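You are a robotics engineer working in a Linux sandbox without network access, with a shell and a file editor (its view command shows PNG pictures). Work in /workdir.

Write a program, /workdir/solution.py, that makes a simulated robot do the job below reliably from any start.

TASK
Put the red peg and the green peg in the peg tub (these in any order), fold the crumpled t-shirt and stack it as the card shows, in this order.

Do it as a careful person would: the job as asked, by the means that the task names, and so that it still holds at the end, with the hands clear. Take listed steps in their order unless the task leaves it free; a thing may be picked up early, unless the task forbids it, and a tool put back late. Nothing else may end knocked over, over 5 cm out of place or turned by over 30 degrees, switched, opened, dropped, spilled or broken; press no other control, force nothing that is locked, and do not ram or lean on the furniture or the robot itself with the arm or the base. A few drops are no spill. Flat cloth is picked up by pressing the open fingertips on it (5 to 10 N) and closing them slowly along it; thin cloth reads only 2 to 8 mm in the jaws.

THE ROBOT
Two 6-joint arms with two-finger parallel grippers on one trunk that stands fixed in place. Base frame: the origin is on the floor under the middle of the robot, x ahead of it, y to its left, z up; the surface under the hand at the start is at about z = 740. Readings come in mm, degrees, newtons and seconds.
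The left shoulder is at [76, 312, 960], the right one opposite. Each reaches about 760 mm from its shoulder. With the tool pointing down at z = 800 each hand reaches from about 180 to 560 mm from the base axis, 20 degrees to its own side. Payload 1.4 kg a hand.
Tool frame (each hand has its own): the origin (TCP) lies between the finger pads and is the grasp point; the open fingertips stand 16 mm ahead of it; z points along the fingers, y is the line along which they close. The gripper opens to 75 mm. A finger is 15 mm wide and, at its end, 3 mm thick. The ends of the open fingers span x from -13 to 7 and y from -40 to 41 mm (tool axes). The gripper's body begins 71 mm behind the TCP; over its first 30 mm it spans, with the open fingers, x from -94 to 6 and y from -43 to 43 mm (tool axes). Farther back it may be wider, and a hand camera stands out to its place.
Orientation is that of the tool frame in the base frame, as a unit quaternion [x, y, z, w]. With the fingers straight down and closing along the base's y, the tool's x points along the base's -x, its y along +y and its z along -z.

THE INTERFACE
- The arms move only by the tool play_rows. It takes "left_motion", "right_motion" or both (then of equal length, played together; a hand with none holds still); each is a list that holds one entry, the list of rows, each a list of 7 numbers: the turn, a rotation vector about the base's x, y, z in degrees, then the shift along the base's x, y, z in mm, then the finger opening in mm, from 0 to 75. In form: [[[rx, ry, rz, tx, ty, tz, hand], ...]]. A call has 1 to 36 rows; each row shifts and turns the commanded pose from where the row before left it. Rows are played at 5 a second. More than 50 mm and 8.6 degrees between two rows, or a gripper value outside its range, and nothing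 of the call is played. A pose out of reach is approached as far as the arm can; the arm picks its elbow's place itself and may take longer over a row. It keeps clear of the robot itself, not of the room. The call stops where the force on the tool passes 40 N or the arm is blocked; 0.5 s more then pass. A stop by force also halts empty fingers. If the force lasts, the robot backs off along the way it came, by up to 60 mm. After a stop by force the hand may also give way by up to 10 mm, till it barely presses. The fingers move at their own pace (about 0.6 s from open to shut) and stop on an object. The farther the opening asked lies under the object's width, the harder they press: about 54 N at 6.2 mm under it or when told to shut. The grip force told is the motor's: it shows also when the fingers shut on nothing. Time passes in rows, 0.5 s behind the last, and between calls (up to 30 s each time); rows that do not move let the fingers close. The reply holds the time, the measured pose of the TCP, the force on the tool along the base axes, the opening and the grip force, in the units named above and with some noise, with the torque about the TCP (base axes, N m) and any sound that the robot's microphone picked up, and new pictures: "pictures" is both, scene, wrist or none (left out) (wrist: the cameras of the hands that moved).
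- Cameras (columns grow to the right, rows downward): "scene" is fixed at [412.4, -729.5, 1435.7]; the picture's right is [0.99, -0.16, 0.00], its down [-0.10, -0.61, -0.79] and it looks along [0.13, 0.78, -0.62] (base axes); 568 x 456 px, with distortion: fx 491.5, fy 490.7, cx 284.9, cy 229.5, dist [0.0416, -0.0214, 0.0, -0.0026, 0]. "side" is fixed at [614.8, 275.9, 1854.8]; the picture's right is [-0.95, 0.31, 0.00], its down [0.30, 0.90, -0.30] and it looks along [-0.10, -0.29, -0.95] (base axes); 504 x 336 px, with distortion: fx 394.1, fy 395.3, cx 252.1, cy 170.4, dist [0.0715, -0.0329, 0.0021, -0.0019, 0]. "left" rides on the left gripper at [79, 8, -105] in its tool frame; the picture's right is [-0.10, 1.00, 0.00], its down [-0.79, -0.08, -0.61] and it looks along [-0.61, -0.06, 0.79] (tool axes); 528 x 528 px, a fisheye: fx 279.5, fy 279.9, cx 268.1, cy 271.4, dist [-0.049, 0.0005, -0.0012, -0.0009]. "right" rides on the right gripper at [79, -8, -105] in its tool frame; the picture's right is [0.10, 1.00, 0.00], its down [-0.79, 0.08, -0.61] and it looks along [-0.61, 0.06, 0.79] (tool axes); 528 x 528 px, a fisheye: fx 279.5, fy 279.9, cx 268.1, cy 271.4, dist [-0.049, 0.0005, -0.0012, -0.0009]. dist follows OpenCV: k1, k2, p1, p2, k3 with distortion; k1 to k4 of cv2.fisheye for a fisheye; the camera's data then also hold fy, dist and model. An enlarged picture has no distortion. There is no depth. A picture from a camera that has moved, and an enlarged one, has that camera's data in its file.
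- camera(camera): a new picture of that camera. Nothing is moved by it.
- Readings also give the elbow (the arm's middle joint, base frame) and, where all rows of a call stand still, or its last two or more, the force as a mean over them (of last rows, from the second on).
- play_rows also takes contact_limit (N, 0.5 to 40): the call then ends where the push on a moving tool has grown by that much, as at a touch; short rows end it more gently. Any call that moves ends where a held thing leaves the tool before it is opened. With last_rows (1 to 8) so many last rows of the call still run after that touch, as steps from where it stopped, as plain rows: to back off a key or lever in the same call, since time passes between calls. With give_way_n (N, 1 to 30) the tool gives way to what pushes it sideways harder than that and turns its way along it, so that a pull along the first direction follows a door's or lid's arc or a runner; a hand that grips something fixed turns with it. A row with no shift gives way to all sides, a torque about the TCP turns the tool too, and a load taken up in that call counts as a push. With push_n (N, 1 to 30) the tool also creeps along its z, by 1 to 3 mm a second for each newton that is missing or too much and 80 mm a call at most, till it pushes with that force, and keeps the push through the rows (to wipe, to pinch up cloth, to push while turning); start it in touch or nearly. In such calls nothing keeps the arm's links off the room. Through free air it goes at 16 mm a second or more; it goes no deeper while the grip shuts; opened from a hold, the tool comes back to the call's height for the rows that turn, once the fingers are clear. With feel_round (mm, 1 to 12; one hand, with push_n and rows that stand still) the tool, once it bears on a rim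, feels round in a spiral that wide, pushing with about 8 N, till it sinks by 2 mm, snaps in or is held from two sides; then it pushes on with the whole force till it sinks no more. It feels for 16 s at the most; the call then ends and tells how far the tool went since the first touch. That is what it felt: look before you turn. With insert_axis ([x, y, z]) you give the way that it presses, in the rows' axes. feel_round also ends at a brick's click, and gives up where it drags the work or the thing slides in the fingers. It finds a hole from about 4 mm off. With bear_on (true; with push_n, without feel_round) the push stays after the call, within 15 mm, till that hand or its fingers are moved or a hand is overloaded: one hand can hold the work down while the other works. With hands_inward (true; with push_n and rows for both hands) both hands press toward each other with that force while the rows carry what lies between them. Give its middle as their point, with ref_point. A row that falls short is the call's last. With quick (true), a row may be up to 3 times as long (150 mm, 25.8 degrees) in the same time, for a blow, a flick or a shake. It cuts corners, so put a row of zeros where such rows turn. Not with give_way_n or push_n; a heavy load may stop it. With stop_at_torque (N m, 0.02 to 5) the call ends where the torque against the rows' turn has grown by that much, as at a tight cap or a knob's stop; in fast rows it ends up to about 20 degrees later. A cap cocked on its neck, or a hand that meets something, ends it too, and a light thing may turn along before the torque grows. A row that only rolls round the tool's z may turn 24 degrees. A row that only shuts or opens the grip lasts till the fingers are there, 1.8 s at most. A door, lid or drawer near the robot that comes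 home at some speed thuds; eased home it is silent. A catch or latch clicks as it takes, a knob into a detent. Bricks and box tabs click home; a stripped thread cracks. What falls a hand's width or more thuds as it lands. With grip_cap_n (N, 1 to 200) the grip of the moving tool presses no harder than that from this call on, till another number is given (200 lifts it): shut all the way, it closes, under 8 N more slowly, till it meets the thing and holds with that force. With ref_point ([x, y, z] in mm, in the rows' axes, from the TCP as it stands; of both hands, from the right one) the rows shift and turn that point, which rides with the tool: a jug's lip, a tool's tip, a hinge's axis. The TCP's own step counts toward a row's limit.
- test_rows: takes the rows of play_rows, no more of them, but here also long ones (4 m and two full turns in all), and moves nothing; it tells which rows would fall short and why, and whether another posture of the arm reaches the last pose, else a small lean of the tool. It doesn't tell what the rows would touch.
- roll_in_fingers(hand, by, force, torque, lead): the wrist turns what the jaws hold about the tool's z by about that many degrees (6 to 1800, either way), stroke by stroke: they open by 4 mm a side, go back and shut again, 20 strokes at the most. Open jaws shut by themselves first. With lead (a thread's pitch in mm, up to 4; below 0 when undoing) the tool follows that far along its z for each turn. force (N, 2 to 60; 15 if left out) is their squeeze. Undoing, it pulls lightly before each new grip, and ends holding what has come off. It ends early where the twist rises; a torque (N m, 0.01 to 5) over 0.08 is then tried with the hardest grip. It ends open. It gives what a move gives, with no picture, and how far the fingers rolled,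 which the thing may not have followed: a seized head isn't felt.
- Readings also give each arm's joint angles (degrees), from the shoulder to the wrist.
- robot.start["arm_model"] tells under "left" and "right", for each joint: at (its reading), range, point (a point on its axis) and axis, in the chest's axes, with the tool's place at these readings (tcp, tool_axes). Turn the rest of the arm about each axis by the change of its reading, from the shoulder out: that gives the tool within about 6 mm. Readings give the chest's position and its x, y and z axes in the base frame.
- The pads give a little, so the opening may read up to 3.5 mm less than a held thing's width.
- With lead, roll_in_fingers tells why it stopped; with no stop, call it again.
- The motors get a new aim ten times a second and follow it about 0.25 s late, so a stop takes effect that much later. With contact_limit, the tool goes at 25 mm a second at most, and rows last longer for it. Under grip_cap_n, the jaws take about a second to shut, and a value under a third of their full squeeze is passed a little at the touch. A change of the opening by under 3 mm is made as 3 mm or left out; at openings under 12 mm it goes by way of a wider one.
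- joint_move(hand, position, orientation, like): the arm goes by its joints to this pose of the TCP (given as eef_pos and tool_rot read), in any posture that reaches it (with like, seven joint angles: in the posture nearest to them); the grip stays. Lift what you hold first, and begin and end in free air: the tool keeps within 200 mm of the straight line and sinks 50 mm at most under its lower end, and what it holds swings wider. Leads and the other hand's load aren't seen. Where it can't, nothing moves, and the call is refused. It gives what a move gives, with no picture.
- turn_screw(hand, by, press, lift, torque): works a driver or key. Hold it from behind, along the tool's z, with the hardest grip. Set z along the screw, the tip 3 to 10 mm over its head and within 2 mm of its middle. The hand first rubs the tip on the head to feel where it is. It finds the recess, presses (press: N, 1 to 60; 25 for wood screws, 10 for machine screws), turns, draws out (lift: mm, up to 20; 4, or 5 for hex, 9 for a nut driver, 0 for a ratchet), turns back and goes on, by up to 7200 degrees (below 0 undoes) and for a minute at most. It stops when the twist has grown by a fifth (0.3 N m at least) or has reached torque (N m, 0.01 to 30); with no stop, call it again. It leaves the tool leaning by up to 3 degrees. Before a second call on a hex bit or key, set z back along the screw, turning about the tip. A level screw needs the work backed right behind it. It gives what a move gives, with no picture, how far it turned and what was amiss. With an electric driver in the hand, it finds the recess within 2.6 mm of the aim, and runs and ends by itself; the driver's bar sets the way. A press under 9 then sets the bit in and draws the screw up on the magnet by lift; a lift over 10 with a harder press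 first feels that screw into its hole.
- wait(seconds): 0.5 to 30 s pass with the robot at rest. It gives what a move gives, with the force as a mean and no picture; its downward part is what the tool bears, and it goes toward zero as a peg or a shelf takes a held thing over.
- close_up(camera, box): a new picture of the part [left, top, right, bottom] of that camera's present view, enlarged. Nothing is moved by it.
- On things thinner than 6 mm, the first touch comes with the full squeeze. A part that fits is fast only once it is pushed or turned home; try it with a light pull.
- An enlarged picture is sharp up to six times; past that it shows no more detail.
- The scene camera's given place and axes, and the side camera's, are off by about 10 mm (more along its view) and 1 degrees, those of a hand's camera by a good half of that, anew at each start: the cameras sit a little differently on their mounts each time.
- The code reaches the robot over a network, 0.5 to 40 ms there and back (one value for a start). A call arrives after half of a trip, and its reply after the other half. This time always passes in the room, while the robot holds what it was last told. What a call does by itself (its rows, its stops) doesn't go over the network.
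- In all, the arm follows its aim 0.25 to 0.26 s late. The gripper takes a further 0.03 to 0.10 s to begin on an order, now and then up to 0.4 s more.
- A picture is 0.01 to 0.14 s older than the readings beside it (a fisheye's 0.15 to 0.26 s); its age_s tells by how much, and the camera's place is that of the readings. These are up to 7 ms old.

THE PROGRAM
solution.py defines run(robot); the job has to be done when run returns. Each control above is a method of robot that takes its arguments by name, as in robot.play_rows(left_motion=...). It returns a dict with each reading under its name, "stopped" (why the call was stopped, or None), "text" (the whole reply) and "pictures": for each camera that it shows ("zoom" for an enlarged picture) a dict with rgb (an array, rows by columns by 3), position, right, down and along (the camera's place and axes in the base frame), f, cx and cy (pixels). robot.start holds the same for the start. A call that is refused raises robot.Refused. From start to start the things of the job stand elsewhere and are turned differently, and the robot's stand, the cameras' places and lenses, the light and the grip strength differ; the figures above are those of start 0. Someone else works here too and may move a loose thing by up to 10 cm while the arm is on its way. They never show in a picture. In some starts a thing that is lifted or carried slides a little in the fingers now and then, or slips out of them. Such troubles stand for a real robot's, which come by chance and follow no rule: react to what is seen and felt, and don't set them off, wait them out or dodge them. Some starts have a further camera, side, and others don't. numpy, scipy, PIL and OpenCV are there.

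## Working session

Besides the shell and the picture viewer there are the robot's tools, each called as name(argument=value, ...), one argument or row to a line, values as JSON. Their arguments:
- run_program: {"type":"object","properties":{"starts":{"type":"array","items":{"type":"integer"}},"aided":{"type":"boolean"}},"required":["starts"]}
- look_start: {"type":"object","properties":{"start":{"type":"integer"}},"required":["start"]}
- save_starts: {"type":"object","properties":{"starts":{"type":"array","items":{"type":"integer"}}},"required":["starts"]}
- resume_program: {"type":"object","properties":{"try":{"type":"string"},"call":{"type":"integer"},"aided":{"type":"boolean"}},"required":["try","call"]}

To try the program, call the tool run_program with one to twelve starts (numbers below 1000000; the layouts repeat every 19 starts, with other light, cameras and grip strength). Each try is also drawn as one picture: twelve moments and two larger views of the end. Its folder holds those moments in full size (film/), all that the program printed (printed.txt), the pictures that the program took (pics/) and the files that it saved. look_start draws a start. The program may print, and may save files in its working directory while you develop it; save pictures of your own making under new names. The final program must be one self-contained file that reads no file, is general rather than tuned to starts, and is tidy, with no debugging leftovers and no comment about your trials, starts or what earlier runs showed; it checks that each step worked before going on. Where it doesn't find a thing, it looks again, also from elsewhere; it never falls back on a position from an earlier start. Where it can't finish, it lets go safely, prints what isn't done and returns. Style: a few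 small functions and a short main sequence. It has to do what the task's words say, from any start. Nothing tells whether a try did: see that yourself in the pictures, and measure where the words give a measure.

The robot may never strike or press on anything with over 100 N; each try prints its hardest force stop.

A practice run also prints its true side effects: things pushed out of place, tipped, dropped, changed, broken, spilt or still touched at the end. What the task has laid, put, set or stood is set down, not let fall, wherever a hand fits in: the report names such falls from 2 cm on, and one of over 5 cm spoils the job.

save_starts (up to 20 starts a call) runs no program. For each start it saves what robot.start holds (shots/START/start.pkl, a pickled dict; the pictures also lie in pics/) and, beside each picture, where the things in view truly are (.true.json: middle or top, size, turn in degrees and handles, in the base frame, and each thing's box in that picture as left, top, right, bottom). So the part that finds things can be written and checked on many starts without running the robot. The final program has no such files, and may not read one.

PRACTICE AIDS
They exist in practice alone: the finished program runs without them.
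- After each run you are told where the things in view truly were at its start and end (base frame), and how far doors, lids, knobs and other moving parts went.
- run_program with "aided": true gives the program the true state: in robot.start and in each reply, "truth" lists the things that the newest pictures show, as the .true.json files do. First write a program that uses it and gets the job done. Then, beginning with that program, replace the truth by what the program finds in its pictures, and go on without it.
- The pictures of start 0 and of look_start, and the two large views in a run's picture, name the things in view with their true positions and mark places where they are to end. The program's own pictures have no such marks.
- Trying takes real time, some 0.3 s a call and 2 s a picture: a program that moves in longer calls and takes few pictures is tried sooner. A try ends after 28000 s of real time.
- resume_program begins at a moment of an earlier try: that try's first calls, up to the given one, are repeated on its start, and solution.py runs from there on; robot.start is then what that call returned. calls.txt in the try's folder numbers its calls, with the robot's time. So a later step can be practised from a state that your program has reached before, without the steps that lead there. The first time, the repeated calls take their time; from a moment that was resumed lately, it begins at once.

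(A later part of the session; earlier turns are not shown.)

```bash
cd /workdir && cat my/kin.py my/see.py my/rig.py
```

```text
import itertools

import cv2
import numpy as np
from scipy import ndimage, optimize, stats
from scipy.spatial.transform import Rotation as Rot

TABLE = 740.0
BASE = {'left': np.array([60.0, 300.0, 960.0]), 'right': np.array([60.0, -300.0, 960.0])}
UP = np.array([0.0, 0.0, 1.0])
OPEN = 75.0
TIP = np.array([0.0, 0.0, 16.0])
HAND_CORNERS = np.array([[79, 0, -121], [-94, 43, -100], [-94, -43, -100], [6, 43, -100], [6, -43, -100]])
HAND_SKIN = np.array([[x, side * y, z] for xs, y, z in (((-13, 7), 26, 0), ((-41, 7), 33, -30), ((-69, 7), 40, -60), ((-94, 6), 43, -87), ((97,), 25, -115))
                      for x in xs for side in (-1, 1)])


# ---------------------------------------------------------------- geometry of the arms

def unit(v):
    return v / np.maximum(np.linalg.norm(v, axis=-1, keepdims=True), 1e-9)


def length(v):
    return np.linalg.norm(v, axis=-1)


def heading(v):
    return np.degrees(np.arctan2(v[1], v[0]))


def way(angle):
    return np.array([np.cos(np.radians(angle)), np.sin(np.radians(angle))])


def wrap(angle):
    return (angle + 180) % 360 - 180


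def at(xy, height):
    return np.array([xy[0], xy[1], TABLE + height])


def turn(vector):
    """The matrix of a rotation vector in degrees."""
    return cv2.Rodrigues(np.radians(vector))[0]


def tool(yaw, tilt=0.0, lean=0.0):
    """Tool axes: fingers down, tipped by tilt toward the heading yaw, closing across that heading."""
    return turn(yaw * UP) @ turn([0, -tilt, 0]) @ turn([lean, 0, 0]) @ np.diag([-1.0, 1.0, -1.0])


def bearing(hand, pos):
    return heading(np.asarray(pos)[:2] - BASE[hand][:2])


def posture(hand, tip, rot):
    """The arm's angles for a pose of the fingertips (swing, shoulder, bend, pitch, lean, roll) and its stretch."""
    x, z = rot[:, 0], rot[:, 2]
    wrist = tip - 182.3 * z - 44.0 * x - BASE[hand]
    swing = np.arctan2(wrist[1], wrist[0])
    out, side = np.array([np.cos(swing), np.sin(swing), 0]), np.array([-np.sin(swing), np.cos(swing), 0])
    pitch = np.arctan2(z @ out, -z[2])
    ahead = np.cos(pitch) * out + np.sin(pitch) * UP
    far, high = wrist @ out - 20 - 74 * np.sin(pitch), wrist[2] + 74 * np.cos(pitch)
    span = np.hypot(far, high)
    bend = np.arccos(max(-1, min(1, (span ** 2 - 264 ** 2 - 252.2 ** 2) / (2 * 264 * 252.2))))
    shoulder = np.arctan2(far, high) - np.arctan2(252.2 * np.sin(bend), 264 + 252.2 * np.cos(bend))
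    return *np.degrees([swing, shoulder, bend, pitch, np.arcsin(z @ side), np.arctan2(-rot[:, 1] @ ahead, -x @ ahead)]), span


def slack(hand, tip, rot):
    """How far a pose of the fingertips lies inside the arm's limits (degrees; 2 mm count as one)."""
    swing, shoulder, bend, pitch, lean, roll, span = posture(hand, tip, rot)
    parts = tip + HAND_CORNERS @ rot.T
    return min(110 - abs(swing), shoulder + 60, 115 - shoulder, 143 - bend, 87 - abs(166.2 - pitch - shoulder - bend),
               75 - abs(lean), 116 - abs(roll), (514 - span) / 2, np.max([parts[:, 0] - 176, abs(parts[:, 1]) - 450, parts[:, 2] - 925], 0).min() / 2)


def within_reach(hand, tip, rot):
    """The tool axes, rolled back and pitched no more than the arm needs to bring the fingertips to tip."""
    axis = np.r_[way(bearing(hand, tip) - 90), 0]

    def pitched(pitch):
        axes = turn(pitch * axis) @ rot
        roll = posture(hand, tip, axes)[5]
        return axes @ turn((roll - np.clip(roll, -112, 112)) * UP)

    room = lambda pitch: min(2, slack(hand, tip, pitched(pitch)))
    if room(0) >= 2:
        return pitched(0)
    best = max(sorted(range(-60, 131, 10), key=abs), key=room)
    for step in np.sign(best) * np.array([5, 2.5, 1.2, 0.6]):
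        best -= step * (room(best - step) >= 2)
    return pitched(best)


def bent(hand, pos, rot, errors):
    """The true pose of the tool, from the pose read and its errors (turn and shift, in the arm's own plane)."""
    plane = turn(bearing(hand, pos) * UP)
    return pos + plane @ errors[3:6], turn(plane @ errors[:3]) @ rot


def crowding(tip, rot, blocks):
    """How deep the hand would stand in the things on the table."""
    parts = tip + HAND_SKIN @ rot.T
    return sum(np.minimum(8 - block.distance(parts[:, :2]), TABLE + block.size[2] + 8 - parts[:, 2]).max().clip(0) for block in blocks)


def stance(hand, tip, along, strict, blocks=(), steepest=40, leans=(0, -8, 8, -16, 16)):
    """The cost and the turn (yaw, tilt, lean) of the easiest way to bring the fingertips to tip, closing across the heading along."""
    ahead, best = bearing(hand, tip), (np.inf, None)
    turns = itertools.product(ahead + np.arange(-110, 111, 10), range(-20, steepest + 1, 5), leans)
    for cost, *turned in sorted((strict * wrap(2 * (y - along)) ** 2 / 240 + abs(y - ahead) / 20 + abs(t) / 2 + abs(l), y, t, l) for y, t, l in turns):
        if cost < min(best[0], 110) and slack(hand, tip - 8 * UP, tool(*turned)) >= 3:
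            best = min(best, (cost + 2 * crowding(tip, tool(*turned), blocks), turned))
    return best


# ---------------------------------------------------------------- cameras

class View:
    """A picture and the pose of its camera."""

    def __init__(self, picture, hidden=None):
        self.rgb, self.place = picture['rgb'], np.array(picture['position'], float)
        self.axes = np.array([picture[k] for k in ('right', 'down', 'along')], float)
        self.focal = np.array([picture['f'], picture.get('fy', picture['f'])])
        self.centre = np.array([picture['cx'], picture['cy']])
        self.dist = np.array(picture.get('dist', np.zeros(4)))
        self.fisheye = picture.get('model') == 'fisheye'
        self.hidden = np.zeros(self.rgb.shape[:2], bool) if hidden is None else hidden

    def pixels(self, points):
        d = (points - self.place) @ self.axes.T
        r = np.hypot(d[..., 0], d[..., 1]) + 1e-9
        angle = np.arctan2(r, d[..., 2])
        t = angle if self.fisheye else np.tan(np.minimum(angle, 1.0))
        t = t * (1 + t * t * (self.dist[0] + t * t * self.dist[1]))
        return np.where((angle < (1.04 if self.fisheye else 0.85))[..., None], d[..., :2] * (t / r)[..., None] * self.focal + self.centre, -99)

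    def rays(self, pixels):
        """Directions of pixels in the camera's own axes."""
        p = (pixels - self.centre) / self.focal
        t = r = np.linalg.norm(p, axis=-1, keepdims=True)
        for _ in range(6):
            t = r / (1 + t * t * (self.dist[0] + t * t * self.dist[1]))
        angle = t if self.fisheye else np.arctan(t)
        return np.concatenate([unit(p) * np.sin(angle), np.cos(angle)], -1)

    def toward(self, xy):
        """The direction of a place on the table, in the camera's own axes."""
        return unit(at(xy, 0) - self.place) @ self.axes.T

    def above(self, grid, height=0.0):
        """The picture as seen from straight above, on a level plane, and where it shows that plane."""
        uv = self.pixels(grid.points(height)).astype(np.float32)
        return cv2.remap(self.rgb, uv, None, cv2.INTER_LINEAR), cv2.remap(np.uint8(~self.hidden), uv, None, cv2.INTER_NEAREST) > 0


class Grid:
    """Cells on the table: rows run along x, columns along y."""

    def __init__(self, low, high, cell):
        self.low, self.cell = np.array(low, float), cell
        self.shape = tuple(np.ceil((np.array(high) - self.low) / cell).astype(int))

    def xy(self, cells):
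        return self.low + np.asarray(cells) * self.cell

    def cells(self, xy):
        return (np.asarray(xy)[..., :2] - self.low) / self.cell

    def points(self, height=0.0):
        return np.dstack([self.xy(np.moveaxis(np.indices(self.shape), 0, -1)), np.full(self.shape, TABLE + height)])

    def fill(self, polygon):
        return cv2.fillPoly(np.zeros(self.shape, np.uint8), [np.int32(16 * self.cells(polygon)[:, ::-1])], 1, shift=4) > 0


def colours(rgb):
    """Masks of the colours that matter."""
    hue, sat, val = np.moveaxis(cv2.cvtColor(cv2.GaussianBlur(rgb, (0, 0), 0.7).astype(np.float32) / 255, cv2.COLOR_RGB2HSV), -1, 0)
    masks = {name: ((hue - low) % 360 < high - low) & (sat > pure) & (val > 0.1) for name, (low, high, pure) in HUES.items()}
    return {**masks, 'cloth': masks['yellow'] | masks['red'] | masks['teal'], 'grey': (sat < 0.3) | (val < 0.15), 'dark': (sat < 0.3) & (val < 0.4)}


def finger_mask(views):
    """The pixels of a hand's camera that show its own gripper: dark and colourless in every view."""
    rgb = np.array([cv2.GaussianBlur(v.rgb, (0, 0), 0.8) for v in views], float)
    chroma = np.sort(rgb.max(-1) - rgb.min(-1), axis=0)[-2:].mean(0)
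    parts, _ = ndimage.label(ndimage.binary_opening(chroma < 0.4 * np.median(chroma[120:220, 150:380])))
    return (parts > 0) & np.isin(parts, parts[344, 150:390])


def finger_tips(mask):
    """The pixels of the two fingertips."""
    tips = []
    for left in (150, 290):
        parts, _ = ndimage.label(mask[200:345, left:left + 100])
        part = np.argwhere(parts == np.bincount(parts[-1][parts[-1] > 0]).argmax())
        tips.append(part[part[:, 0] <= part[:, 0].min() + 2].mean(0)[::-1] + [left, 199])
    return np.array(tips)


def grain(view):
    """The table's grain as seen from above, and the places where a whole patch of it shows."""
    rgb, seen = view.above(MAP)
    near = length(MAP.points() - view.place) < 2.2 * (view.place[2] - TABLE)
    wood = np.float32(ndimage.minimum_filter(seen & near & (ndimage.uniform_filter(np.float32(colours(rgb)['wood']), 3) > 0.5), 7))
    grey = np.log(rgb[..., :2].sum(-1, dtype=np.float32) + 20)
    fine, broad = (cv2.GaussianBlur(grey * wood, (0, 0), s) / (cv2.GaussianBlur(wood, (0, 0), s) + 1e-6) for s in (0.9, 5))
    return (fine - broad) * wood, ndimage.uniform_filter(wood, 2 * PATCH + 1) > 0.85


def shifts(one, other, reach, most):
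    """Patches of grain that two views share: their cells in each, and how sure each direction is."""
    found, edge = [], PATCH + reach
    shared = np.argwhere((one[1] & other[1])[edge:-edge:18, edge:-edge:18]) * 18 + edge
    for r, c in shared[::1 + len(shared) // most]:
        patch = one[0][r - PATCH:r + PATCH + 1, c - PATCH:c + PATCH + 1]
        score = cv2.matchTemplate(other[0][r - edge:r + edge + 1, c - edge:c + edge + 1], patch, cv2.TM_CCOEFF_NORMED)
        i, j = np.unravel_index(score.argmax(), score.shape)
        if score[i, j] > 0.6 and 0 < i < 2 * reach and 0 < j < 2 * reach:
            s = score[i - 1:i + 2, j - 1:j + 2]
            twist = (s[0, 2] + s[2, 0] - s[0, 0] - s[2, 2]) / 4
            sharp = np.array([[2 * s[1, 1] - s[0, 1] - s[2, 1], twist], [twist, 2 * s[1, 1] - s[1, 0] - s[1, 2]]]) + 0.002 * np.eye(2)
            if np.linalg.det(sharp) > 0:
                step = np.linalg.solve(sharp, [s[2, 1] - s[0, 1], s[1, 2] - s[1, 0]]).clip(-2, 2) / 2
                found.append(((r, c), (r + i - reach + step[0], c + j - reach + step[1]), np.linalg.cholesky(sharp / np.trace(sharp))))
    return found


def mounted(hand, pose, picture, errors):
    """The true place and axes of a hand's camera; errors: of the joints, then of the camera's mount."""
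    pos, rot = bent(hand, *pose, errors)
    axes = np.array([picture[k] for k in ('right', 'down', 'along')]) @ pose[1]
    return (pos + rot @ (pose[1].T @ (picture['position'] - pose[0]) + errors[9:12]),
            axes @ (rot @ turn(errors[6:9])).T)


def soft(gaps, scale):
    """Residuals that grow ever more slowly beyond the scale, so that false matches do little harm."""
    size = length(gaps)[:, None] + 1e-9
    return (gaps / size * scale * np.sqrt(np.log1p((size / scale) ** 2))).ravel()


def calibrate(shots, hidden, tips):
    """The errors of both arms that make all shots (hand, pose, picture) agree on the table's grain, and the views."""
    hands = [shot[0] for shot in shots]
    views = [View(picture, hidden[hand]) for hand, _, picture in shots]
    spread = np.r_[ERROR_SPREAD, ERROR_SPREAD, np.tile(PLAY_SPREAD, len(shots))]

    def errors(x):
        return dict(zip(BASE, (x * spread)[:24].reshape(2, 12)))

    def cameras(x):
        play = np.pad((x * spread)[24:].reshape(-1, 6), ((0, 0), (0, 6)))
        return map(np.array, zip(*[mounted(*shot, errors(x)[shot[0]] + p) for shot, p in zip(shots, play)]))

    def misses(x, which, rays, weights, scale):
        places, axes = cameras(x)
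        d = np.einsum('npi,npij->npj', rays, axes[which])
        far = (TABLE - places[which][..., 2]) / d[..., 2]
        hits = (places[which] + d * far[..., None])[..., :2]
        out = [x, soft(np.einsum('ni,nij->nj', hits[:, 0] - hits[:, 1], weights) * (300 / far.mean(1))[:, None], scale)]
        for hand in BASE:
            k = hands.index(hand)
            place, seen = mounted(*shots[k], np.r_[np.zeros(6), errors(x)[hand][6:]])
            pos, rot = shots[k][1]
            out.append(500 * (unit(pos + FINGERTIPS @ rot.T - place) @ seen.T - views[k].rays(tips[hand])).ravel())
        return np.concatenate(out)

    x = np.zeros(len(spread))
    for reach, scales in ((22, (10, 3)), (10, (3,)), (5, (1.5,))):
        grains = [grain(view) for view in views]
        pairs = [((i, j), [views[i].toward(MAP.xy(a)), views[j].toward(MAP.xy(b))], weight)
                 for i in range(len(views)) for j in range(i) for a, b, weight in shifts(grains[i], grains[j], reach, 50)]
        for scale in scales:
            x = optimize.least_squares(misses, x, args=(*map(np.array, zip(*pairs)), scale), max_nfev=5).x
        for view, place, axes in zip(views, *cameras(x)):
            view.place, view.axes = place, axes
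        log('calib', len(pairs), round(np.median(np.abs(misses(x, *map(np.array, zip(*pairs)), 100)[len(x):])), 2))  # dev
    return errors(x), views


def chart(views):
    """The grain of the whole table, put together from several views."""
    grains = [grain(view) for view in views]
    weights = np.array([(fine != 0) / length(MAP.points() - view.place) ** 4 for view, (fine, _) in zip(views, grains)])
    whole = (weights * [fine for fine, _ in grains]).sum(0) / (weights.sum(0) + 1e-20)
    return np.float32(whole), ndimage.uniform_filter(np.float32(whole != 0), 2 * PATCH + 1) > 0.85


def locate(shot, hidden, errors, table):
    """The view of a shot, with the play of the joints taken out by matching it to the table's grain."""
    view = View(shot[2], hidden)
    pose = lambda x: mounted(*shot, errors + np.r_[x * PLAY_SPREAD, np.zeros(6)])
    view.place, view.axes = pose(np.zeros(6))
    found = shifts(grain(view), table, 8, 90)
    if len(found) >= 8:
        rays, places, weights = map(np.array, zip(*[(view.toward(MAP.xy(a)), MAP.xy(b), w) for a, b, w in found]))

        def misses(x, scale):
            place, axes = pose(x)
            d = rays @ axes
            return np.r_[x, soft(np.einsum('ni,nij->nj', (place + d * (TABLE - place[2]) / d[:, 2:])[:, :2] - places, weights), scale)]

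        x = np.zeros(6)
        for scale in (6, 1.5):
            x = optimize.least_squares(misses, x, args=(scale,), max_nfev=6).x
        view.place, view.axes = pose(x)
        log('locate', len(found), np.round(x * PLAY_SPREAD, 1), round(np.median(np.abs(misses(x, 100)[6:])), 2))  # dev
    return view


MAP = Grid((60, -800), (860, 700), 2.0)
PATCH = 16
FINGERTIPS = np.array([[3.0, -39.5, 16.0], [3.0, 39.5, 16.0]])
ERROR_SPREAD = np.array([2, 2, 2, 2, 2, 3, 0.6, 0.6, 0.6, 5, 5, 5])
PLAY_SPREAD = np.array([0.4, 0.5, 0.8, 2, 2, 2])
HUES = {'red': (-15, 15, 0.45), 'wood': (15, 35, 0.25), 'yellow': (35, 70, 0.42), 'green': (80, 165, 0.25), 'teal': (170, 206, 0.25), 'blue': (206, 240, 0.4)}


# ---------------------------------------------------------------- the two arms

def pose(xy, height, yaw, tilt=0.0, lean=0.0, grip=0.0):
    """A waypoint: the place of the fingertips, the turn of the tool and the opening."""
    return np.array([xy[0], xy[1], TABLE + height, yaw, tilt, lean, grip], float)


def other(hand):
    return 'left' if hand == 'right' else 'right'


def motion(rows, first=0):
    """As many rows as one call takes."""
    return {hand + '_motion': [np.array(r[first:first + 36]).tolist()] for hand, r in rows.items()}


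class Rig:
    """Moves the fingertips along waypoints and takes pictures whose pose is known."""

    def __init__(self, robot):
        self.robot, self.last = robot, robot.start
        self.errors = {hand: np.zeros(12) for hand in BASE}
        self.sent, self.aim, self.hidden, self.table = {}, {}, {}, None
        for hand in BASE:
            self.settle(hand, OPEN)

    def settle(self, hand, grip):
        """Takes the place where the hand is as its aim."""
        self.sent[hand] = self.read(hand)
        pos, rot = bent(hand, *self.sent[hand], self.errors[hand])
        yaw, tilt, lean = Rot.from_matrix(rot @ tool(0)).as_euler('ZYX', degrees=True)
        self.aim[hand] = np.r_[pos + rot @ TIP, bearing(hand, pos) + wrap(yaw - bearing(hand, pos)), -tilt, lean, grip]

    def read(self, hand):
        return np.array(self.last[hand + '_eef_pos']), Rot.from_quat(self.last[hand + '_tool_rot']).as_matrix()

    def tip(self, hand):
        pos, rot = bent(hand, *self.read(hand), self.errors[hand])
        return pos + rot @ TIP

    def width(self, hand):
        return self.last[hand + '_grip_width']

    def order(self, hand, waypoint):
        """The pose that the motors must read to bring the fingertips to a waypoint."""
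        tip, rot = bent(hand, waypoint[:3], tool(*waypoint[3:6]), -self.errors[hand])
        rot = within_reach(hand, tip, rot)
        return tip - rot @ TIP, rot

    def step(self, hand, pos, rot):
        return np.r_[Rot.from_matrix(rot @ self.sent[hand][1].T).as_rotvec(degrees=True), pos - self.sent[hand][0]]

    def rows(self, goals, speed, quick):
        """Rows that take the hands from their aims to the goals together."""
        limits = np.array([min(speed / 5, 120 if quick else 44), 25 if quick else 8.3])
        gaps = [goals[hand] - self.aim[hand] for hand in goals]
        count = int(np.ceil(max(1, *(length(gap[:3]) / limits[0] for gap in gaps), *(length(gap[3:6]) / limits[1] for gap in gaps))))
        rows = {hand: [] for hand in goals}
        for share in np.arange(1, count + 1) / count:
            waypoints = {hand: self.aim[hand] + share * gap for hand, gap in zip(goals, gaps)}
            orders = {hand: self.order(hand, waypoint) for hand, waypoint in waypoints.items()}
            parts = int(np.ceil(max(1, *(length(self.step(hand, *order)[:3]) / limits[1] for hand, order in orders.items()))))
            for left in range(parts, 0, -1):
                for hand, order in orders.items():
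                    step = np.round(self.step(hand, *order) / left, 1)
                    self.sent[hand] = self.sent[hand][0] + step[3:], turn(step[:3]) @ self.sent[hand][1]
                    rows[hand].append([*step, waypoints[hand][6]])
        self.aim.update({hand: goal.copy() for hand, goal in goals.items()})
        return rows

    def play(self, rows, **options):
        """Plays rows in as many calls as they need; tells whether all were played."""
        for first in range(0, len(next(iter(rows.values()))), 36):
            self.last = self.robot.play_rows(**motion(rows, first), **options)
            report(self, rows, first)  # dev
            short = bool(self.last['stopped']) or 'out of reach' in self.last['text']
            if short:
                for hand in rows:
                    self.settle(hand, rows[hand][first:first + 36][-1][6])
                return False
        return True

    def plan(self, paths, speed, quick):
        """Rows that take each hand through its waypoints, leg by leg together."""
        paths = {hand: np.atleast_2d(path) for hand, path in paths.items()}
        legs = [self.rows({hand: path[min(i, len(path) - 1)] for hand, path in paths.items()}, pace, quick)
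                for i, pace in enumerate(np.broadcast_to(speed, max(map(len, paths.values()))))]
        return {hand: [row for leg in legs for row in leg[hand]] for hand in paths}

    def go(self, paths, speed=240.0, **options):
        return self.play(self.plan(paths, speed, options.get('quick')), **options)

    def can(self, paths):
        """Whether the arms would get through their waypoints, clear of each other."""
        kept = dict(self.sent), dict(self.aim)
        rows = self.plan(paths, 600, True)
        self.sent, self.aim = kept
        text = self.robot.test_rows(**motion(rows))['text']
        log('can', text[:170])  # dev
        return 'fall short' not in text

    def grip(self, hands, opening):
        """Opens or shuts the fingers where they are."""
        for _ in range(2):
            if self.go({hand: np.r_[self.aim[hand][:6], opening] for hand in hands}):
                return

    def let_go(self, hands, opening, height=None):
        """Opens the fingers, after sinking straight down to a height if one is given, and lifts the hands clear."""
        if height is not None:
            self.go({hand: np.r_[self.aim[hand][:2], TABLE + height, self.aim[hand][3:]] for hand in hands}, 160)
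        self.go({hand: [np.r_[self.aim[hand][:6] + (0, 0, up, 0, 0, 0), opening] for up in (1.2, 2.4, 3.6, 110)] for hand in hands}, [6.5, 6.5, 6.5, 220])

    def shot(self, hand):
        return hand, self.read(hand), self.robot.camera(camera=hand)['pictures'][hand]

    def look(self, hand):
        self.last = self.robot.wait(seconds=0.5)
        return locate(self.shot(hand), self.hidden[hand], self.errors[hand], self.table)

    def dash(self, paths):
        """A quick move of empty hands through free air."""
        return self.go(paths, 450, quick=True)

    def draw_in(self):
        """Draws both hands in toward their shoulders before they swing to the front, clear of anything beside the table."""
        self.go({hand: [pose(BASE[hand][:2] + 190 * way(angle), 260, angle, 30, grip=OPEN) for angle in (bearing(hand, self.aim[hand]), 0)] for hand in BASE})

    def tour(self):
        """Shots of the table from many poses of both hands."""
        shots = []
        for poses in SURVEY:
            self.go({hand: np.r_[p, OPEN] for hand, p in zip(BASE, poses)})
            shots += [self.shot(hand) for hand in BASE]
        return shots

    def survey(self):
        """Views of the whole table; the first time it learns the errors of both arms from them."""
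        shots = self.tour()
        if self.table is not None:
            return [locate(shot, self.hidden[shot[0]], self.errors[shot[0]], self.table) for shot in shots]
        masks = {hand: finger_mask([View(shot[2]) for shot in shots if shot[0] == hand]) for hand in BASE}
        self.hidden = {hand: ndimage.binary_dilation(mask, iterations=3) for hand, mask in masks.items()}
        self.errors, views = calibrate(shots, self.hidden, {hand: finger_tips(mask) for hand, mask in masks.items()})
        self.table = chart(views)
        return views

    def overview(self, hand):
        """A view from high above, with the other hand out of the way."""
        self.dash({other(hand): PARK[other(hand)], hand: OVERVIEW[hand]})
        return self.look(hand)


SURVEY = [((300, 260, 980, -10, 0, 0), (330, -150, 980, 20, 0, 0)),
          ((430, 230, 920, 10, 0, 0), (430, -330, 920, -20, 0, 0)),
          ((480, 130, 940, -30, 12, 0), (440, -420, 950, -70, 0, 0)),
          ((350, 130, 930, -80, 0, 0), (480, -200, 930, 50, 8, 0)),
          ((335, 110, 1110, -140, -17, 18), (400, -400, 960, 60, 0, 0)),
          ((260, 300, 980, -30, 0, 0), (300, -215, 1090, 140, -20, -13))]
OVERVIEW = {'left': np.r_[SURVEY[-2][0], OPEN], 'right': np.r_[SURVEY[-1][1], OPEN]}
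PARK = {'left': pose((235, 295), 220, -10, grip=OPEN), 'right': pose((280, -450), 220, -10, grip=OPEN)}
```

```bash
cd /workdir && cat my/things.py my/pegs.py my/shirt.py
```

```text
# ---------------------------------------------------------------- pegs, tub and pile

class Block:
    """A box that stands on the table; its size is length, width, height and how much smaller its foot is than its top."""

    def __init__(self, centre, facing, size):
        self.centre, self.facing, self.size = np.array(centre, float), facing, np.array(size, float)
        self.axes = np.array([way(facing), way(facing + 90)])

    def corners(self):
        return np.array([at(self.centre + (self.size[:2] - less) * (i, j) @ self.axes, height)
                         for i in (-0.5, 0.5) for j in (-0.5, 0.5) for height, less in ((0, self.size[3]), (self.size[2], 0))])

    def distance(self, xy):
        """How far places lie outside its foot."""
        return (np.abs((xy - self.centre) @ self.axes.T) - self.size[:2] / 2).max(-1)

    def cover(self, view, grid):
        """The cells of the table that it hides from a view."""
        d = self.corners() - view.place
        return grid.fill(hull((view.place + d * (TABLE - view.place[2]) / np.minimum(d[:, 2:], -1))[:, :2]))


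def hull(points):
    return cv2.convexHull(np.float32(points))[:, 0].astype(float)


def climb(score, guess, steps):
    """The arguments near a guess at which a score is highest."""
    simplex = guess + np.vstack([np.zeros(len(steps)), np.diag(steps)])
    return optimize.minimize(lambda x: -score(x), guess, method='Nelder-Mead', options={'initial_simplex': simplex, 'xatol': 0.4, 'fatol': np.inf}).x


def evidence(view, grid, colour, height=0.0):
    """For each cell: 1 where it shows the colour, -1 where it shows another, 0 where the view doesn't tell."""
    rgb, seen = view.above(grid, height)
    masks = colours(rgb)
    return seen * np.where(masks[colour], 1, ~masks['grey'] * -1)


def agreed(views, colour, height):
    """The cells of a level plane that show a colour in most of the views that look down on them."""
    return sum(evidence(view, MAP, colour, height) * ((view.place[2] - TABLE) / length(MAP.points() - view.place)) ** 4 for view in views) > 0.02


def blobs(mask, least):
    """The connected parts of a mask on the map that have at least that area, as places."""
    parts, count = ndimage.label(mask)
    return [MAP.xy(np.argwhere(parts == k)) for k in np.flatnonzero(np.bincount(parts[mask], minlength=1) * MAP.cell ** 2 >= least)]


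def fit_block(views, colour, guess):
    """The block near a guess whose outline best matches a colour in the views."""
    grid = Grid(guess.centre - guess.size[0] - 40, guess.centre + guess.size[0] + 40, max(1.0, guess.size[0] / 100))
    views = sorted(views, key=lambda view: -np.abs(evidence(view, grid, colour))[guess.cover(view, grid)].mean() * unit(view.place - at(guess.centre, 0))[2])[:3]
    maps = [evidence(view, grid, colour) for view in views]
    block = lambda x: Block(x[:2], x[2], guess.size)
    return block(climb(lambda x: sum(m[block(x).cover(view, grid)].sum() for view, m in zip(views, maps)), np.r_[guess.centre, guess.facing], (8, 8, 8)))


def spread(places):
    """The heading along which places spread most, and how far they spread along and across it."""
    sizes, axes = np.linalg.eigh(np.cov(places.T))
    return heading(axes[:, 1]), *np.sqrt(12 * sizes[::-1].clip(1))


def find_peg(views, colour):
    """The peg of a colour: a slim blot that isn't part of a print on yellow cloth."""
    yellow, found = agreed(views, 'yellow', 8), []
    for places in blobs(ndimage.binary_closing(agreed(views, colour, 8), iterations=2), 250):
        facing, long, wide = spread(places)
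        inside = MAP.fill(hull(places))
        doubt = abs(np.log(long / 70)) + abs(np.log(wide / 20)) / 2 + 2 * yellow[ndimage.binary_dilation(inside, iterations=5) & ~inside].mean()
        found.append((doubt, facing, *places.mean(0)))
    log('pegs', colour, np.round(found, 2).tolist())  # dev
    return fit_block(views, colour, Block(min(found)[2:], min(found)[1], PEG)) if found and min(found)[0] < 1 else None


def find_tub(views):
    """The tub: the largest blue blot."""
    places = max(blobs(agreed(views, 'blue', 25), 3000), key=len, default=None)
    if places is not None:
        return fit_block(views, 'blue', Block(places.mean(0), spread(places)[0], TUB))


def find_pile(views):
    """The pile, facing the way of its collars: the print's sun stands between its waves and the collar."""
    suns, waves = (blobs(agreed(views, colour, PILE[2]), 1200) for colour in ('red', 'teal'))
    pairs = [(abs(length(sun.mean(0) - wave.mean(0)) - 55), sun.mean(0), wave.mean(0)) for sun in suns for wave in waves]
    doubt, sun, wave = min(pairs, key=lambda pair: pair[0], default=(99, 0, 0))
    if doubt < 20:
        return fit_block(views, 'cloth', Block(sun + 30 * unit(sun - wave), heading(sun - wave), PILE))


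PEG, TUB, PILE = (72, 18, 14, 0), (128, 98, 45, 22), (212, 178, 34, 0)


# ---------------------------------------------------------------- putting the pegs away

def in_tub(views, tub, colour):
    outside = tub.distance(MAP.xy(np.argwhere(agreed(views, colour, 12))))
    return (outside < 0).sum() > max(50, 0.9 * (outside < 40).sum())


def peg_stance(hand, peg, blocks):
    return stance(hand, at(peg.centre, 0), peg.facing, 1, blocks)


def tub_stance(hand, tub, blocks):
    return stance(hand, at(tub.centre - 10 * way(bearing(hand, tub.centre)), 28), tub.facing, 0.1, blocks, steepest=55)


def take_peg(rig, hand, peg, turned):
    """Picks a peg up; tells whether the fingers hold it."""
    rig.dash({hand: PARK[hand], other(hand): PARK[other(hand)]})
    if rig.go({hand: [pose(peg.centre, height, *turned, grip=50) for height in (110, 30, -2)]}, [240, 160, 60]):
        rig.grip([hand], 0)
    rig.go({hand: rig.aim[hand] + (0, 0, 110, 0, 0, 0, 0)}, 160)
    return 5 < rig.width(hand) < 30


def set_down(rig, hand, xy, height, turned):
    """Sets what the hand holds down at a place or, if the way there is barred, where it has got to."""
    there = rig.go({hand: [pose(xy, h, *turned) for h in (110, 70, height)]}, [200, 160, 60])
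    rig.let_go([hand], min(OPEN, rig.width(hand) + 14), None if there else height)


def place_in_tub(rig, hand, tub, offset, blocks):
    """Lowers the peg into the tub, after a look whether the tub still stands there; tells whether it could."""
    for _ in range(3):
        turned = tub_stance(hand, tub, blocks)[1]
        if turned is None or not rig.go({hand: pose(tub.centre, 110, *turned)}):
            return False
        seen = find_tub([rig.look(hand)])
        log('tub', vars(tub), seen and vars(seen))  # dev
        if seen is None or length(seen.centre - tub.centre) < 30:
            break
        tub = seen
    set_down(rig, hand, tub.centre + offset * tub.axes[0], 16 + max(0, turned[1] - 35) / 2, turned)
    return True


def shared_spot(views):
    """The free place on the table that both hands reach best."""
    free = MAP.xy(np.argwhere(ndimage.distance_transform_edt(agreed(views, 'wood', 0)) * MAP.cell > 45))
    free = free[free[:, 0] > 300]
    return free[np.max([length(free - BASE[hand][:2]) for hand in BASE], 0).argmin()]


def move_peg(rig, views, colour, peg, tub, blocks):
    """Takes a peg to the tub or, if no hand reaches both, to where the other hand can take it."""
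    takes = {hand: peg_stance(hand, peg, blocks + [tub]) for hand in BASE}
    hand = min(BASE, key=lambda hand: takes[hand][0] + min(100, tub_stance(hand, tub, blocks)[0]))
    log('move', colour, hand, takes)  # dev
    if takes[hand][1] and take_peg(rig, hand, peg, takes[hand][1]) and not place_in_tub(rig, hand, tub, 13 if colour == 'red' else -13, blocks):
        spot = shared_spot(views)
        set_down(rig, hand, spot, 4, stance(hand, at(spot, 0), bearing(other(hand), spot), 0.2, blocks)[1] or rig.aim[hand][3:6])


def stow_pegs(rig, views, blocks):
    """Puts both pegs in the tub; gives the tub and the colours of the pegs that aren't in it."""
    left = ['red', 'green']
    for _ in range(9):
        tub = find_tub(views)
        if tub:
            left = [colour for colour in ('red', 'green') if not in_tub(views, tub, colour)]
        if not left:
            break
        pegs = [(colour, peg) for colour in left if (peg := find_peg(views, colour))]
        log('stow', left, tub and vars(tub), [(c, vars(p)) for c, p in pegs])  # dev
        if tub and pegs:
            move_peg(rig, views, *pegs[0], tub, blocks)
            rig.dash(PARK)
            views = [rig.overview(hand) for hand in BASE]
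        else:
            views = rig.survey()
    return tub, left


# ---------------------------------------------------------------- seeing the shirt

WORK = Grid((100, -800), (800, 400), 2.0)
WHOLE_HALF = np.array([(158, 0), (164, 256), (205, 250), (235, 340), (139, 397), (53, 438), (0, 420)])
YOKELESS_HALF = np.array([(152, 0), (160, 210), (245, 265), (240, 295), (150, 300), (0, 312)])
SHAPES = {'whole': (np.r_[WHOLE_HALF, WHOLE_HALF[::-1] * (-1, 1)], (0, 90, 180, 270)),
          'yokeless': (np.r_[YOKELESS_HALF, YOKELESS_HALF[::-1] * (-1, 1)], (180,)),
          'diagonal': (np.r_[[(130, 255), (215, 290), (205, 340)], WHOLE_HALF[4:], WHOLE_HALF[::-1] * (-1, 1)], (40,))}
PRINT = ((-80, 210), (80, 210), (80, 340), (-80, 340))
CORNERS = {'sleeve': ((228, 320), (1, 0.3)), 'hem': ((158, 0), (1, -1))}


class Flat:
    """Where the shirt lies if it is flat. Its own axes: u from its middle to the left of the way it faces, v from its hem."""

    def __init__(self, x):
        self.facing = wrap(x[2])
        self.axes = np.array([way(x[2] + 90), way(x[2])])
        self.hem = x[:2] - 215 * self.axes[1]

    def place(self, uv):
        return self.hem + np.asarray(uv) @ self.axes

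    def own(self, xy):
        return (xy - self.hem) @ self.axes.T


class Shirt:
    """The loose shirt as a view shows it."""

    def __init__(self, view, blocks):
        rgb, seen = view.above(WORK, 3)
        masks = colours(rgb)
        for block in blocks:
            seen &= ~ndimage.binary_dilation(block.cover(view, WORK), iterations=6)
        parts, count = ndimage.label(ndimage.binary_opening(ndimage.binary_closing(masks['cloth'] & seen, iterations=2)))
        self.mask = ndimage.binary_fill_holes(parts == np.argmax([0, *ndimage.sum(masks['yellow'], parts, range(1, count + 1))])) & (count > 0)
        self.evidence = np.where(self.mask, 1, np.where(seen & ~masks['dark'], -1, -0.3))
        self.places = WORK.xy(np.argwhere(self.mask))
        self.print = self.mask & (masks['red'] | masks['teal'])
        self.face_up = (self.mask & masks['teal']).sum() * WORK.cell ** 2 > 1000

    def around(self, place):
        return self.places[length(self.places - place) < 40]

    def inward(self, place):
        """The way from a place on the outline into the cloth."""
        return unit(self.around(place).mean(0) - place)

    def bluntness(self, place):
        """The share of a place's surroundings that is cloth."""
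        return len(self.around(place)) * WORK.cell ** 2 / (np.pi * 40 ** 2)

    def tips(self, toward):
        """The corners of the outline, those farthest in a direction and the sharp ones first."""
        return sorted(hull(self.places), key=lambda place: 200 * self.bluntness(place) - place @ toward)

    def fit(self, outline, facings, beyond=0):
        """The share of what lies beyond an x that doesn't match an outline, and where that outline matches best."""
        evidence = self.evidence * (WORK.points()[..., 0] > beyond)

        def overlap(x):
            flat = Flat(x)
            return evidence[WORK.fill(flat.place(outline))].sum() + self.print[WORK.fill(flat.place(PRINT))].sum()

        starts = [np.r_[self.places.mean(0) - Flat(np.r_[0, 0, facing]).place(outline.mean(0) * 0.9), facing] for facing in facings]
        flat = Flat(max((climb(overlap, start, (15, 15, 8)) for start in starts), key=overlap))
        return (WORK.fill(flat.place(outline)) != self.mask)[evidence != 0].sum() / max(1, (evidence == 1).sum()), flat

    def corner(self, flat, part, side):
        """The place of a sleeve's end or of a corner of the hem; side is 1 where u is positive, else -1."""
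        where, outward = np.array(CORNERS[part]) * (side, 1)
        gaps = length(self.places - flat.place(where))
        near = self.places[gaps < gaps.min() + 70]
        return near[(near @ (outward @ flat.axes)).argmax()]

    def edge(self, flat, side, low, high):
        """The outline's u on one side as a straight line over v (slope, offset), from where it shows between two values of v."""
        own = flat.own(self.places)
        rim = np.array([(side * (side * band[:, 0]).max(), v) for v in range(low, high, 10) if len(band := own[abs(own[:, 1] - v) < 3])])
        rim = rim[self.evidence[tuple(np.int32(WORK.cells(flat.place(rim + (8 * side, 0)))).T)] == -1]
        return stats.theilslopes(*rim.T)[:2] if len(rim) > 3 else None
```

```bash
cd /workdir && cat my/spread.py my/fold.py my/dev.py my/m2.py
```

```text
# ---------------------------------------------------------------- spreading the shirt

LEFT_Y = -160.0
TWIST = {'left': 35, 'right': 100}
INWARD = ((595, 440, 440), (570, 360, 360), (410, 180, 180), (258, 20, 20))
OUTWARD = ((205, 475, 405), (305, 385, 315), (565, 125, 55), (565, 45, 20))


def see_shirt(rig, blocks, tag=''):
    view = rig.overview('right')
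    snap(rig, tag, view, blocks)  # dev
    return Shirt(view, blocks)


def moved(waypoint, x=0.0, y=0.0, z=0.0, grip=None):
    return np.r_[waypoint[:3] + (x, y, z), waypoint[3:6], waypoint[6] if grip is None else grip]


def grasp_pose(hand, edge, inward, bite, opening, blocks):
    """The waypoint from which the fingers gather a bite of cloth from its edge, or None if it is out of reach."""
    xy = edge + (bite - opening / 2) * inward
    turned = stance(hand, at(xy, -4), heading(inward) + 90, 0.4, blocks, leans=(0,))[1]
    return turned and pose(xy, 0, *turned, grip=opening)


def reaches(rig, shirt, edges, blocks):
    """Whether the hands get to these places on the edge at the same time."""
    spots = {hand: grasp_pose(hand, edge, shirt.inward(edge), 30, 40, blocks) for hand, edge in edges.items()}
    return all(spot is not None for spot in spots.values()) and rig.can({hand: [moved(spot, z=130), moved(spot, z=2)] for hand, spot in spots.items()})


def holds(rig, hands):
    return all(0.7 < rig.width(hand) < 20 for hand in hands)


def pinch(rig, spots, depth=11):
    """Presses the open fingertips on the cloth at these waypoints and closes them along it; tells whether all hold it."""
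    log('pinch', spots)  # dev
    if not rig.dash({hand: moved(spot, z=130) for hand, spot in spots.items()}):
        return False
    rig.go({hand: [moved(spot, z=36), moved(spot, z=2)] for hand, spot in spots.items()}, [220, 60])
    low = {hand: moved(spot, z=max(rig.tip(hand)[2] - spot[2], 0) - depth) for hand, spot in spots.items()}
    steps = ((2, None), (0.8, None), (-1.6, 0), (-0.4, 0), (0.8, 0))
    if not rig.go({hand: [moved(spot, z=by, grip=grip) for by, grip in steps] for hand, spot in low.items()}, [70, 6.5, 6.5, 6.5, 6.5]):
        rig.grip(spots, 0)
    return holds(rig, spots)


def take(rig, hands, spot_for):
    """Pinches the cloth with each hand, biting deeper where one came up empty; spot_for gives the waypoints."""
    empty = list(hands)
    for deeper in (0, 14, 28):
        spots = {hand: spot_for(hand, deeper) for hand in empty}
        if any(spot is None for spot in spots.values()):
            break
        pinch(rig, spots)
        empty = [hand for hand in hands if not holds(rig, [hand])]
        if not empty:
            return True
        rig.let_go(empty, 40)
    rig.let_go(hands, 40)
    return False


def take_edges(rig, shirt, edges, blocks, bite=36, opening=46):
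    return take(rig, edges, lambda hand, deeper: grasp_pose(hand, edges[hand], shirt.inward(edges[hand]), bite + deeper, min(OPEN, opening + deeper), blocks))


def carry(rig, steps, gap, speed=220):
    """Takes both hands, a gap apart, through steps (left x, height, right x, height); the tools turn with the line between them."""
    first = {hand: rig.aim[hand].copy() for hand in BASE}
    paths = {hand: [] for hand in BASE}
    for left_x, left_height, right_x, right_height in steps:
        turned = wrap(heading((left_x - right_x, gap)) - heading(first['left'] - first['right']))
        for hand, xy, height in (('left', (left_x, LEFT_Y), left_height), ('right', (right_x, LEFT_Y - gap), right_height)):
            twist = np.clip(first[hand][3] + turned - bearing(hand, xy), -TWIST[hand], TWIST[hand])
            paths[hand].append(pose(xy, height, bearing(hand, xy) + twist))
    return rig.go(paths, speed) and holds(rig, BASE)


def hang(rig, left_height, right_height):
    """Lifts the shirt by both hands and draws them apart till it is taut; gives the gap between them along y, or None."""
    gap = np.sqrt(max(length(rig.aim['left'][:2] - rig.aim['right'][:2]), 260) ** 2 - (left_height - right_height) ** 2) - 20
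    rig.go({hand: moved(rig.aim[hand], z=70) for hand in BASE})
    while carry(rig, [(420, left_height, 420, right_height)], gap):
        lag = gap - (rig.tip('left') - rig.tip('right'))[1]
        log('stretch', round(gap), round(lag), np.round(rig.last['left_force']), np.round(rig.last['right_force']))  # dev
        if lag > 9 or gap > 480:
            return gap - 2.5 * max(lag - 6, 0)
        gap += 25


def spread_out(rig, shirt, edges, path, blocks):
    """Hangs the shirt from two places and lays it down along a path of (x, left height, right height)."""
    if take_edges(rig, shirt, edges, blocks):
        gap = hang(rig, *path[0][1:])
        laid = gap and carry(rig, [(x, left, x, right) for x, left, right in path], gap)
        rig.let_go(BASE, 44, None if laid else 60)


def string_out(rig, shirt, blocks):
    """Hangs the shirt from its right end and trails it over the table, so that the corner farthest from there ends up at the right."""
    tips = shirt.tips(way(-90))
    tip = next((tip for tip in tips if grasp_pose('right', tip, shirt.inward(tip), 45, 64, blocks) is not None), tips[0])
    if take_edges(rig, shirt, {'right': tip}, blocks, 42, 60):
        path = [moved(rig.aim['right'], z=140), pose((340, -420), 540, -15), pose((340, -690), 545, -45), pose((340, -400), 275, -15), pose((340, -115), 22, 30)]
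        laid = rig.go({'right': path}) and holds(rig, ['right'])
        rig.let_go(['right'], 50, None if laid else 60)


def lays(shirt):
    """The ways to go on from how the shirt lies: the places for both hands and the path, which is None once it is ready to be folded."""
    misfit, flat, shape = min(((*shirt.fit(*SHAPES[shape]), shape) for shape in SHAPES), key=lambda fit: fit[0])
    left, right = shirt.tips(way(90))[0], shirt.tips(way(-90))[0]
    log('fit', shape, round(flat.facing), '%.3f' % misfit, 'up' if shirt.face_up else 'down', left, right, '%.3f %.3f' % (shirt.bluntness(left), shirt.bluntness(right)))  # dev
    if misfit < 0.19 and shape == 'diagonal':
        yield {'left': shirt.corner(flat, 'sleeve', 1), 'right': shirt.corner(flat, 'sleeve', -1)}, INWARD
    elif misfit < 0.2:
        own_left = -1 if shirt.face_up else 1
        for side, path in ((own_left, None), (-own_left, OUTWARD)):
            yield {'left': shirt.corner(flat, 'sleeve', side), 'right': shirt.corner(flat, 'hem', side)}, path
    elif length(left - right) > 420 and shirt.bluntness(left) > 1.05 * shirt.bluntness(right) and np.ptp(shirt.places[:, 0]) < 280:
        yield {'left': left, 'right': right}, INWARD


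def flatten(rig, blocks):
    """Spreads the shirt till it offers its own left sleeve and hem corner; gives it and those two places, or None."""
    for _ in range(LIMIT):
        shirt = see_shirt(rig, blocks, 'look')
        edges, path = next((lay for lay in lays(shirt) if reaches(rig, shirt, lay[0], blocks)), (None, None))
        if edges is None:
            string_out(rig, shirt, blocks)
        elif path is None:
            return shirt, edges
        else:
            spread_out(rig, shirt, edges, path, blocks)


# ---------------------------------------------------------------- folding

HALF_WIDTH = 94.0
AT_SHOULDERS = {'left': (-45, 15, -12), 'right': (60, 20, 0)}
ABREAST = {'left': (40, -12, 0), 'right': (112, 20, 0)}
BACKWARD = {'left': (45, -30, 5), 'right': (105, 22, 25)}
SIDES = {'left': 1, 'right': -1}


def lay_and_fold_near_side(rig, shirt, edges, blocks):
    """Lays the shirt face down with its collar to the left and turns the held side in; tells whether the rest lies flat."""
    if not take_edges(rig, shirt, edges, blocks, 22, 30):
        return False
    gap = hang(rig, 470, 400)
    steps = [(605, 460, 605, 390), (420, 275, 420, 205), (240, 125, 236, 52), (250, 112, 246, 58), (290, 70, 285, 44), (322, 24, 306, 16)]
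    if not (gap and carry(rig, steps, gap, [200, 200, 200, 110, 110, 110])):
        rig.let_go(BASE, 40, 60)
        return False
    rig.let_go(['right'], 30)
    rig.dash({'right': OVERVIEW['right']})
    view = rig.look('right')
    shirt = Shirt(view, blocks)
    snap(rig, 'held', view, blocks)  # dev
    misfit, flat = shirt.fit(SHAPES['whole'][0], [90], 330)
    edge = shirt.edge(flat, 1, 100, 300)
    log('held', flat.hem, flat.facing, '%.3f' % misfit, edge, flat.own(rig.tip('left')[:2]))  # dev
    more = np.clip(2 * (np.polyval(edge, 320) - HALF_WIDTH), -20, 80) if edge else 0
    rig.dash({'right': PARK['right']})
    rig.go({'left': moved(rig.aim['left'], *(-more * flat.axes[0]), -6)}, 80)
    rig.let_go(['left'], 30)
    return misfit < 0.35 and not shirt.face_up


def fold_far_side(rig, blocks):
    """Turns the far side in by its sleeve; gives where the shirt lay, or None."""
    shirt = see_shirt(rig, blocks, 'near')
    misfit, flat = shirt.fit(SHAPES['whole'][0], [90], 330)
    log('near', flat.hem, flat.facing, '%.3f' % misfit, shirt.edge(flat, 1, 40, 380))  # dev
    sleeve = shirt.corner(flat, 'sleeve', -1)
    if take(rig, ['right'], lambda hand, deeper: grasp_pose(hand, sleeve, flat.axes[0], 22 + deeper, 30 + deeper, blocks)):
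        spot, flap = rig.aim['right'], -flat.own(sleeve)[0] - HALF_WIDTH
        end = sleeve + (2 * flap - 20) * np.array([1, SLANT]) @ flat.axes
        log('far', flat.own(sleeve), flat.own(end), SLANT)  # dev
        rig.go({'right': [pose(spot[:2] + share * (end - spot[:2]), height, spot[3], (1 - share) * spot[4])
                          for share, height in ((0.12, 0.3 * flap), (0.5, 0.65 * flap), (0.85, 0.4 * flap + 5), (1, 18))]}, 150)
        rig.let_go(['right'], 30)
        return flat


def take_corners(rig, shirt, headings, turns):
    """Takes the corners of the folded shirt that point along two headings, the left hand's first; gives their gap."""
    def spot_for(hand, deeper):
        outward = way(dict(zip(BASE, headings))[hand])
        return pose(shirt.places[(shirt.places @ outward).argmax()] - (12 + deeper / 2) * outward, 0, *turns[hand], grip=40 + deeper)

    rig.dash({hand: moved(spot_for(hand, 0), 0, 130 * side, 150) for hand, side in SIDES.items()})
    return take(rig, BASE, spot_for) and length(rig.tip('left') - rig.tip('right'))


def swing(rig, steps, gap, speed):
    """Takes both hands, a gap apart, through steps (middle, height, heading from the right hand to the left, the tools' turns)."""
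    return rig.go({hand: [pose(middle + side * gap / 2 * way(across), height, *turns[hand]) for middle, height, across, turns in steps]
                   for hand, side in SIDES.items()}, speed) and holds(rig, BASE)


def between(rig):
    return (rig.aim['left'][:2] + rig.aim['right'][:2]) / 2


def fold_in_half(rig, flat, y, blocks):
    """Hangs the strip by its shoulders, lays its hem half face down and the collar half over that, face up."""
    shirt = see_shirt(rig, blocks, 'strip')
    log('strip', shirt.edge(flat, 1, 40, 380), shirt.edge(flat, -1, 40, 380))  # dev
    gap = take_corners(rig, shirt, flat.facing + np.array([-55, 55]), AT_SHOULDERS)
    if not gap:
        return False
    start, across = between(rig), heading(rig.aim['left'] - rig.aim['right'])
    steps = [(start, 70, across, AT_SHOULDERS), (start - (0, 20), 280, 35, {'left': (-12, 8, -6), 'right': (80, 30, -10)}),
             ((380, y), 440, 70, {'left': (22, 0, 0), 'right': (105, 25, 0)}), ((450, y), 450, 90, ABREAST)]
    lay = [((x, y), height, 90, ABREAST) for x, height in ((450, 400), (243, 190), (243, 155), (350, 115), (430, 55), (452, 28))]
    laid = swing(rig, steps, gap, 200) and swing(rig, lay, gap, 140)
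    rig.let_go(BASE, 30, None if laid else 60)
    return laid


def stack(rig, pile, blocks):
    """Hangs the folded shirt by the corners of its fold and lays it on the pile, collar first."""
    shirt = see_shirt(rig, blocks, 'packet')
    log('packet', cv2.minAreaRect(np.float32(shirt.places)))  # dev
    gap = take_corners(rig, shirt, (135, 225), ABREAST)
    if not gap:
        return False
    start, across = between(rig), pile.facing + 90
    over = lambda ahead: pile.centre + ahead * pile.axes[0]
    steps = [(start + (20, 0), 80, 90, ABREAST), (start + (90, 0), 230, 90, ABREAST), (start + (120, 30), 310, 90, ABREAST), (over(95), 310, across, ABREAST)]
    lay = [(over(95), 265, across, ABREAST), (over(-75), 100, across, BACKWARD), (over(-107), 62, across, BACKWARD)]
    laid = swing(rig, steps, gap, 180) and swing(rig, lay, gap, 130)
    rig.let_go(BASE, 34, None if laid else 80)
    return laid


# ---------------------------------------------------------------- dev helpers
import os, pickle, time
np.set_printoptions(suppress=True, linewidth=200, precision=1)
T0 = time.time()
START = int(os.getcwd().split('start')[-1].split('_')[0]) if 'start' in os.getcwd() else -1
CALLS = [0]


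def log(*a):
    with open('log.txt', 'a') as f:
        print(*a, file=f)


def report(rig, rows, first):
    r = rig.last
    odd = [l for l in r['text'].split('\n') if not l.startswith(('time_s', 'left_', 'right_', 'chest', 'left joints allow', 'right joints allow'))]
    log('  [%.1f|%.0f]' % (r['time_s'], time.time() - T0), *['%s %s e%s F%s w%.1f f%.0f' % (h[0], np.round(rig.tip(h)).astype(int), np.round(-rig.step(h, *rig.read(h))[[3, 4, 5, 0, 1, 2]] * -1).astype(int) if first + 36 >= len(rows[h]) else '-', np.round(r[h + '_force']).astype(int), rig.width(h), r[h + '_finger_force']) for h in rows], *odd)


def thing(r, name):
    return [t for t in r.get('truth', []) if t['name'] == name and 'centre' in t]


SEQ = [0]


def keep(tag, rig, **data):
    """Saves a state with the truth."""
    SEQ[0] += 1
    t = thing(rig.last, 'yellow t-shirt')
    if t:
        t = t[0]
        log('##', SEQ[0], tag, 't=%.1f' % rig.last['time_s'], 'open', t['lies_open'], 'top', t['top_z'], np.array(t['own_corners'] + [t['neck']]).astype(int).tolist())
    else:
        log('##', SEQ[0], tag, 't=%.1f' % rig.last['time_s'])
    state = {k: v for k, v in vars(rig).items() if k not in ('robot', 'last', 'table', 'hidden')}
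    data = {k: (vars(v) if isinstance(v, View) else v) for k, v in data.items()}
    pickle.dump(dict(tag=tag, truth=t, time=rig.last['time_s'], state=state, **data), open('k%02d_%s.pkl' % (SEQ[0], tag), 'wb'))
    if not os.path.exists('rig.pkl'):
        pickle.dump((rig.table, rig.hidden), open('rig.pkl', 'wb'))


def restore(robot, path):
    rig = Rig(robot)
    d = pickle.load(open(path, 'rb'))
    vars(rig).update(d['state'])
    rig.table, rig.hidden = pickle.load(open(os.path.dirname(path) + '/rig.pkl', 'rb'))
    return rig, d


def snap(rig, tag, view, blocks, **data):
    rig.last['truth'] = rig.robot.camera(camera='scene').get('truth', []) if AIDED[0] else []
    keep(tag, rig, view=view, blocks=[vars(b) for b in blocks], **data)


AIDED = [True]

LIMIT = 10
SLANT = (0.1, 0.2, 0.3)[START % 3]


def run(robot):
    rig = Rig(robot)
    rig.draw_in()
    views = rig.survey()
    pile = find_pile(views)
    tub, left = stow_pegs(rig, views, [pile])
    blocks = [pile, tub]
    done = 0
    for _ in range(2):
        found = flatten(rig, blocks)
        if not found:
            break
        flat = lay_and_fold_near_side(rig, *found, blocks) and fold_far_side(rig, blocks)
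        if flat:
            done = 1 + (fold_in_half(rig, flat, min(-130, pile.centre[1] - 240), blocks) and 1 + stack(rig, pile, blocks))
            break
    rig.dash(PARK)
    for hand in BASE:
        snap(rig, 'end', rig.overview(hand), blocks)
    log(rig.last['truth'])
    print(left, done)
```

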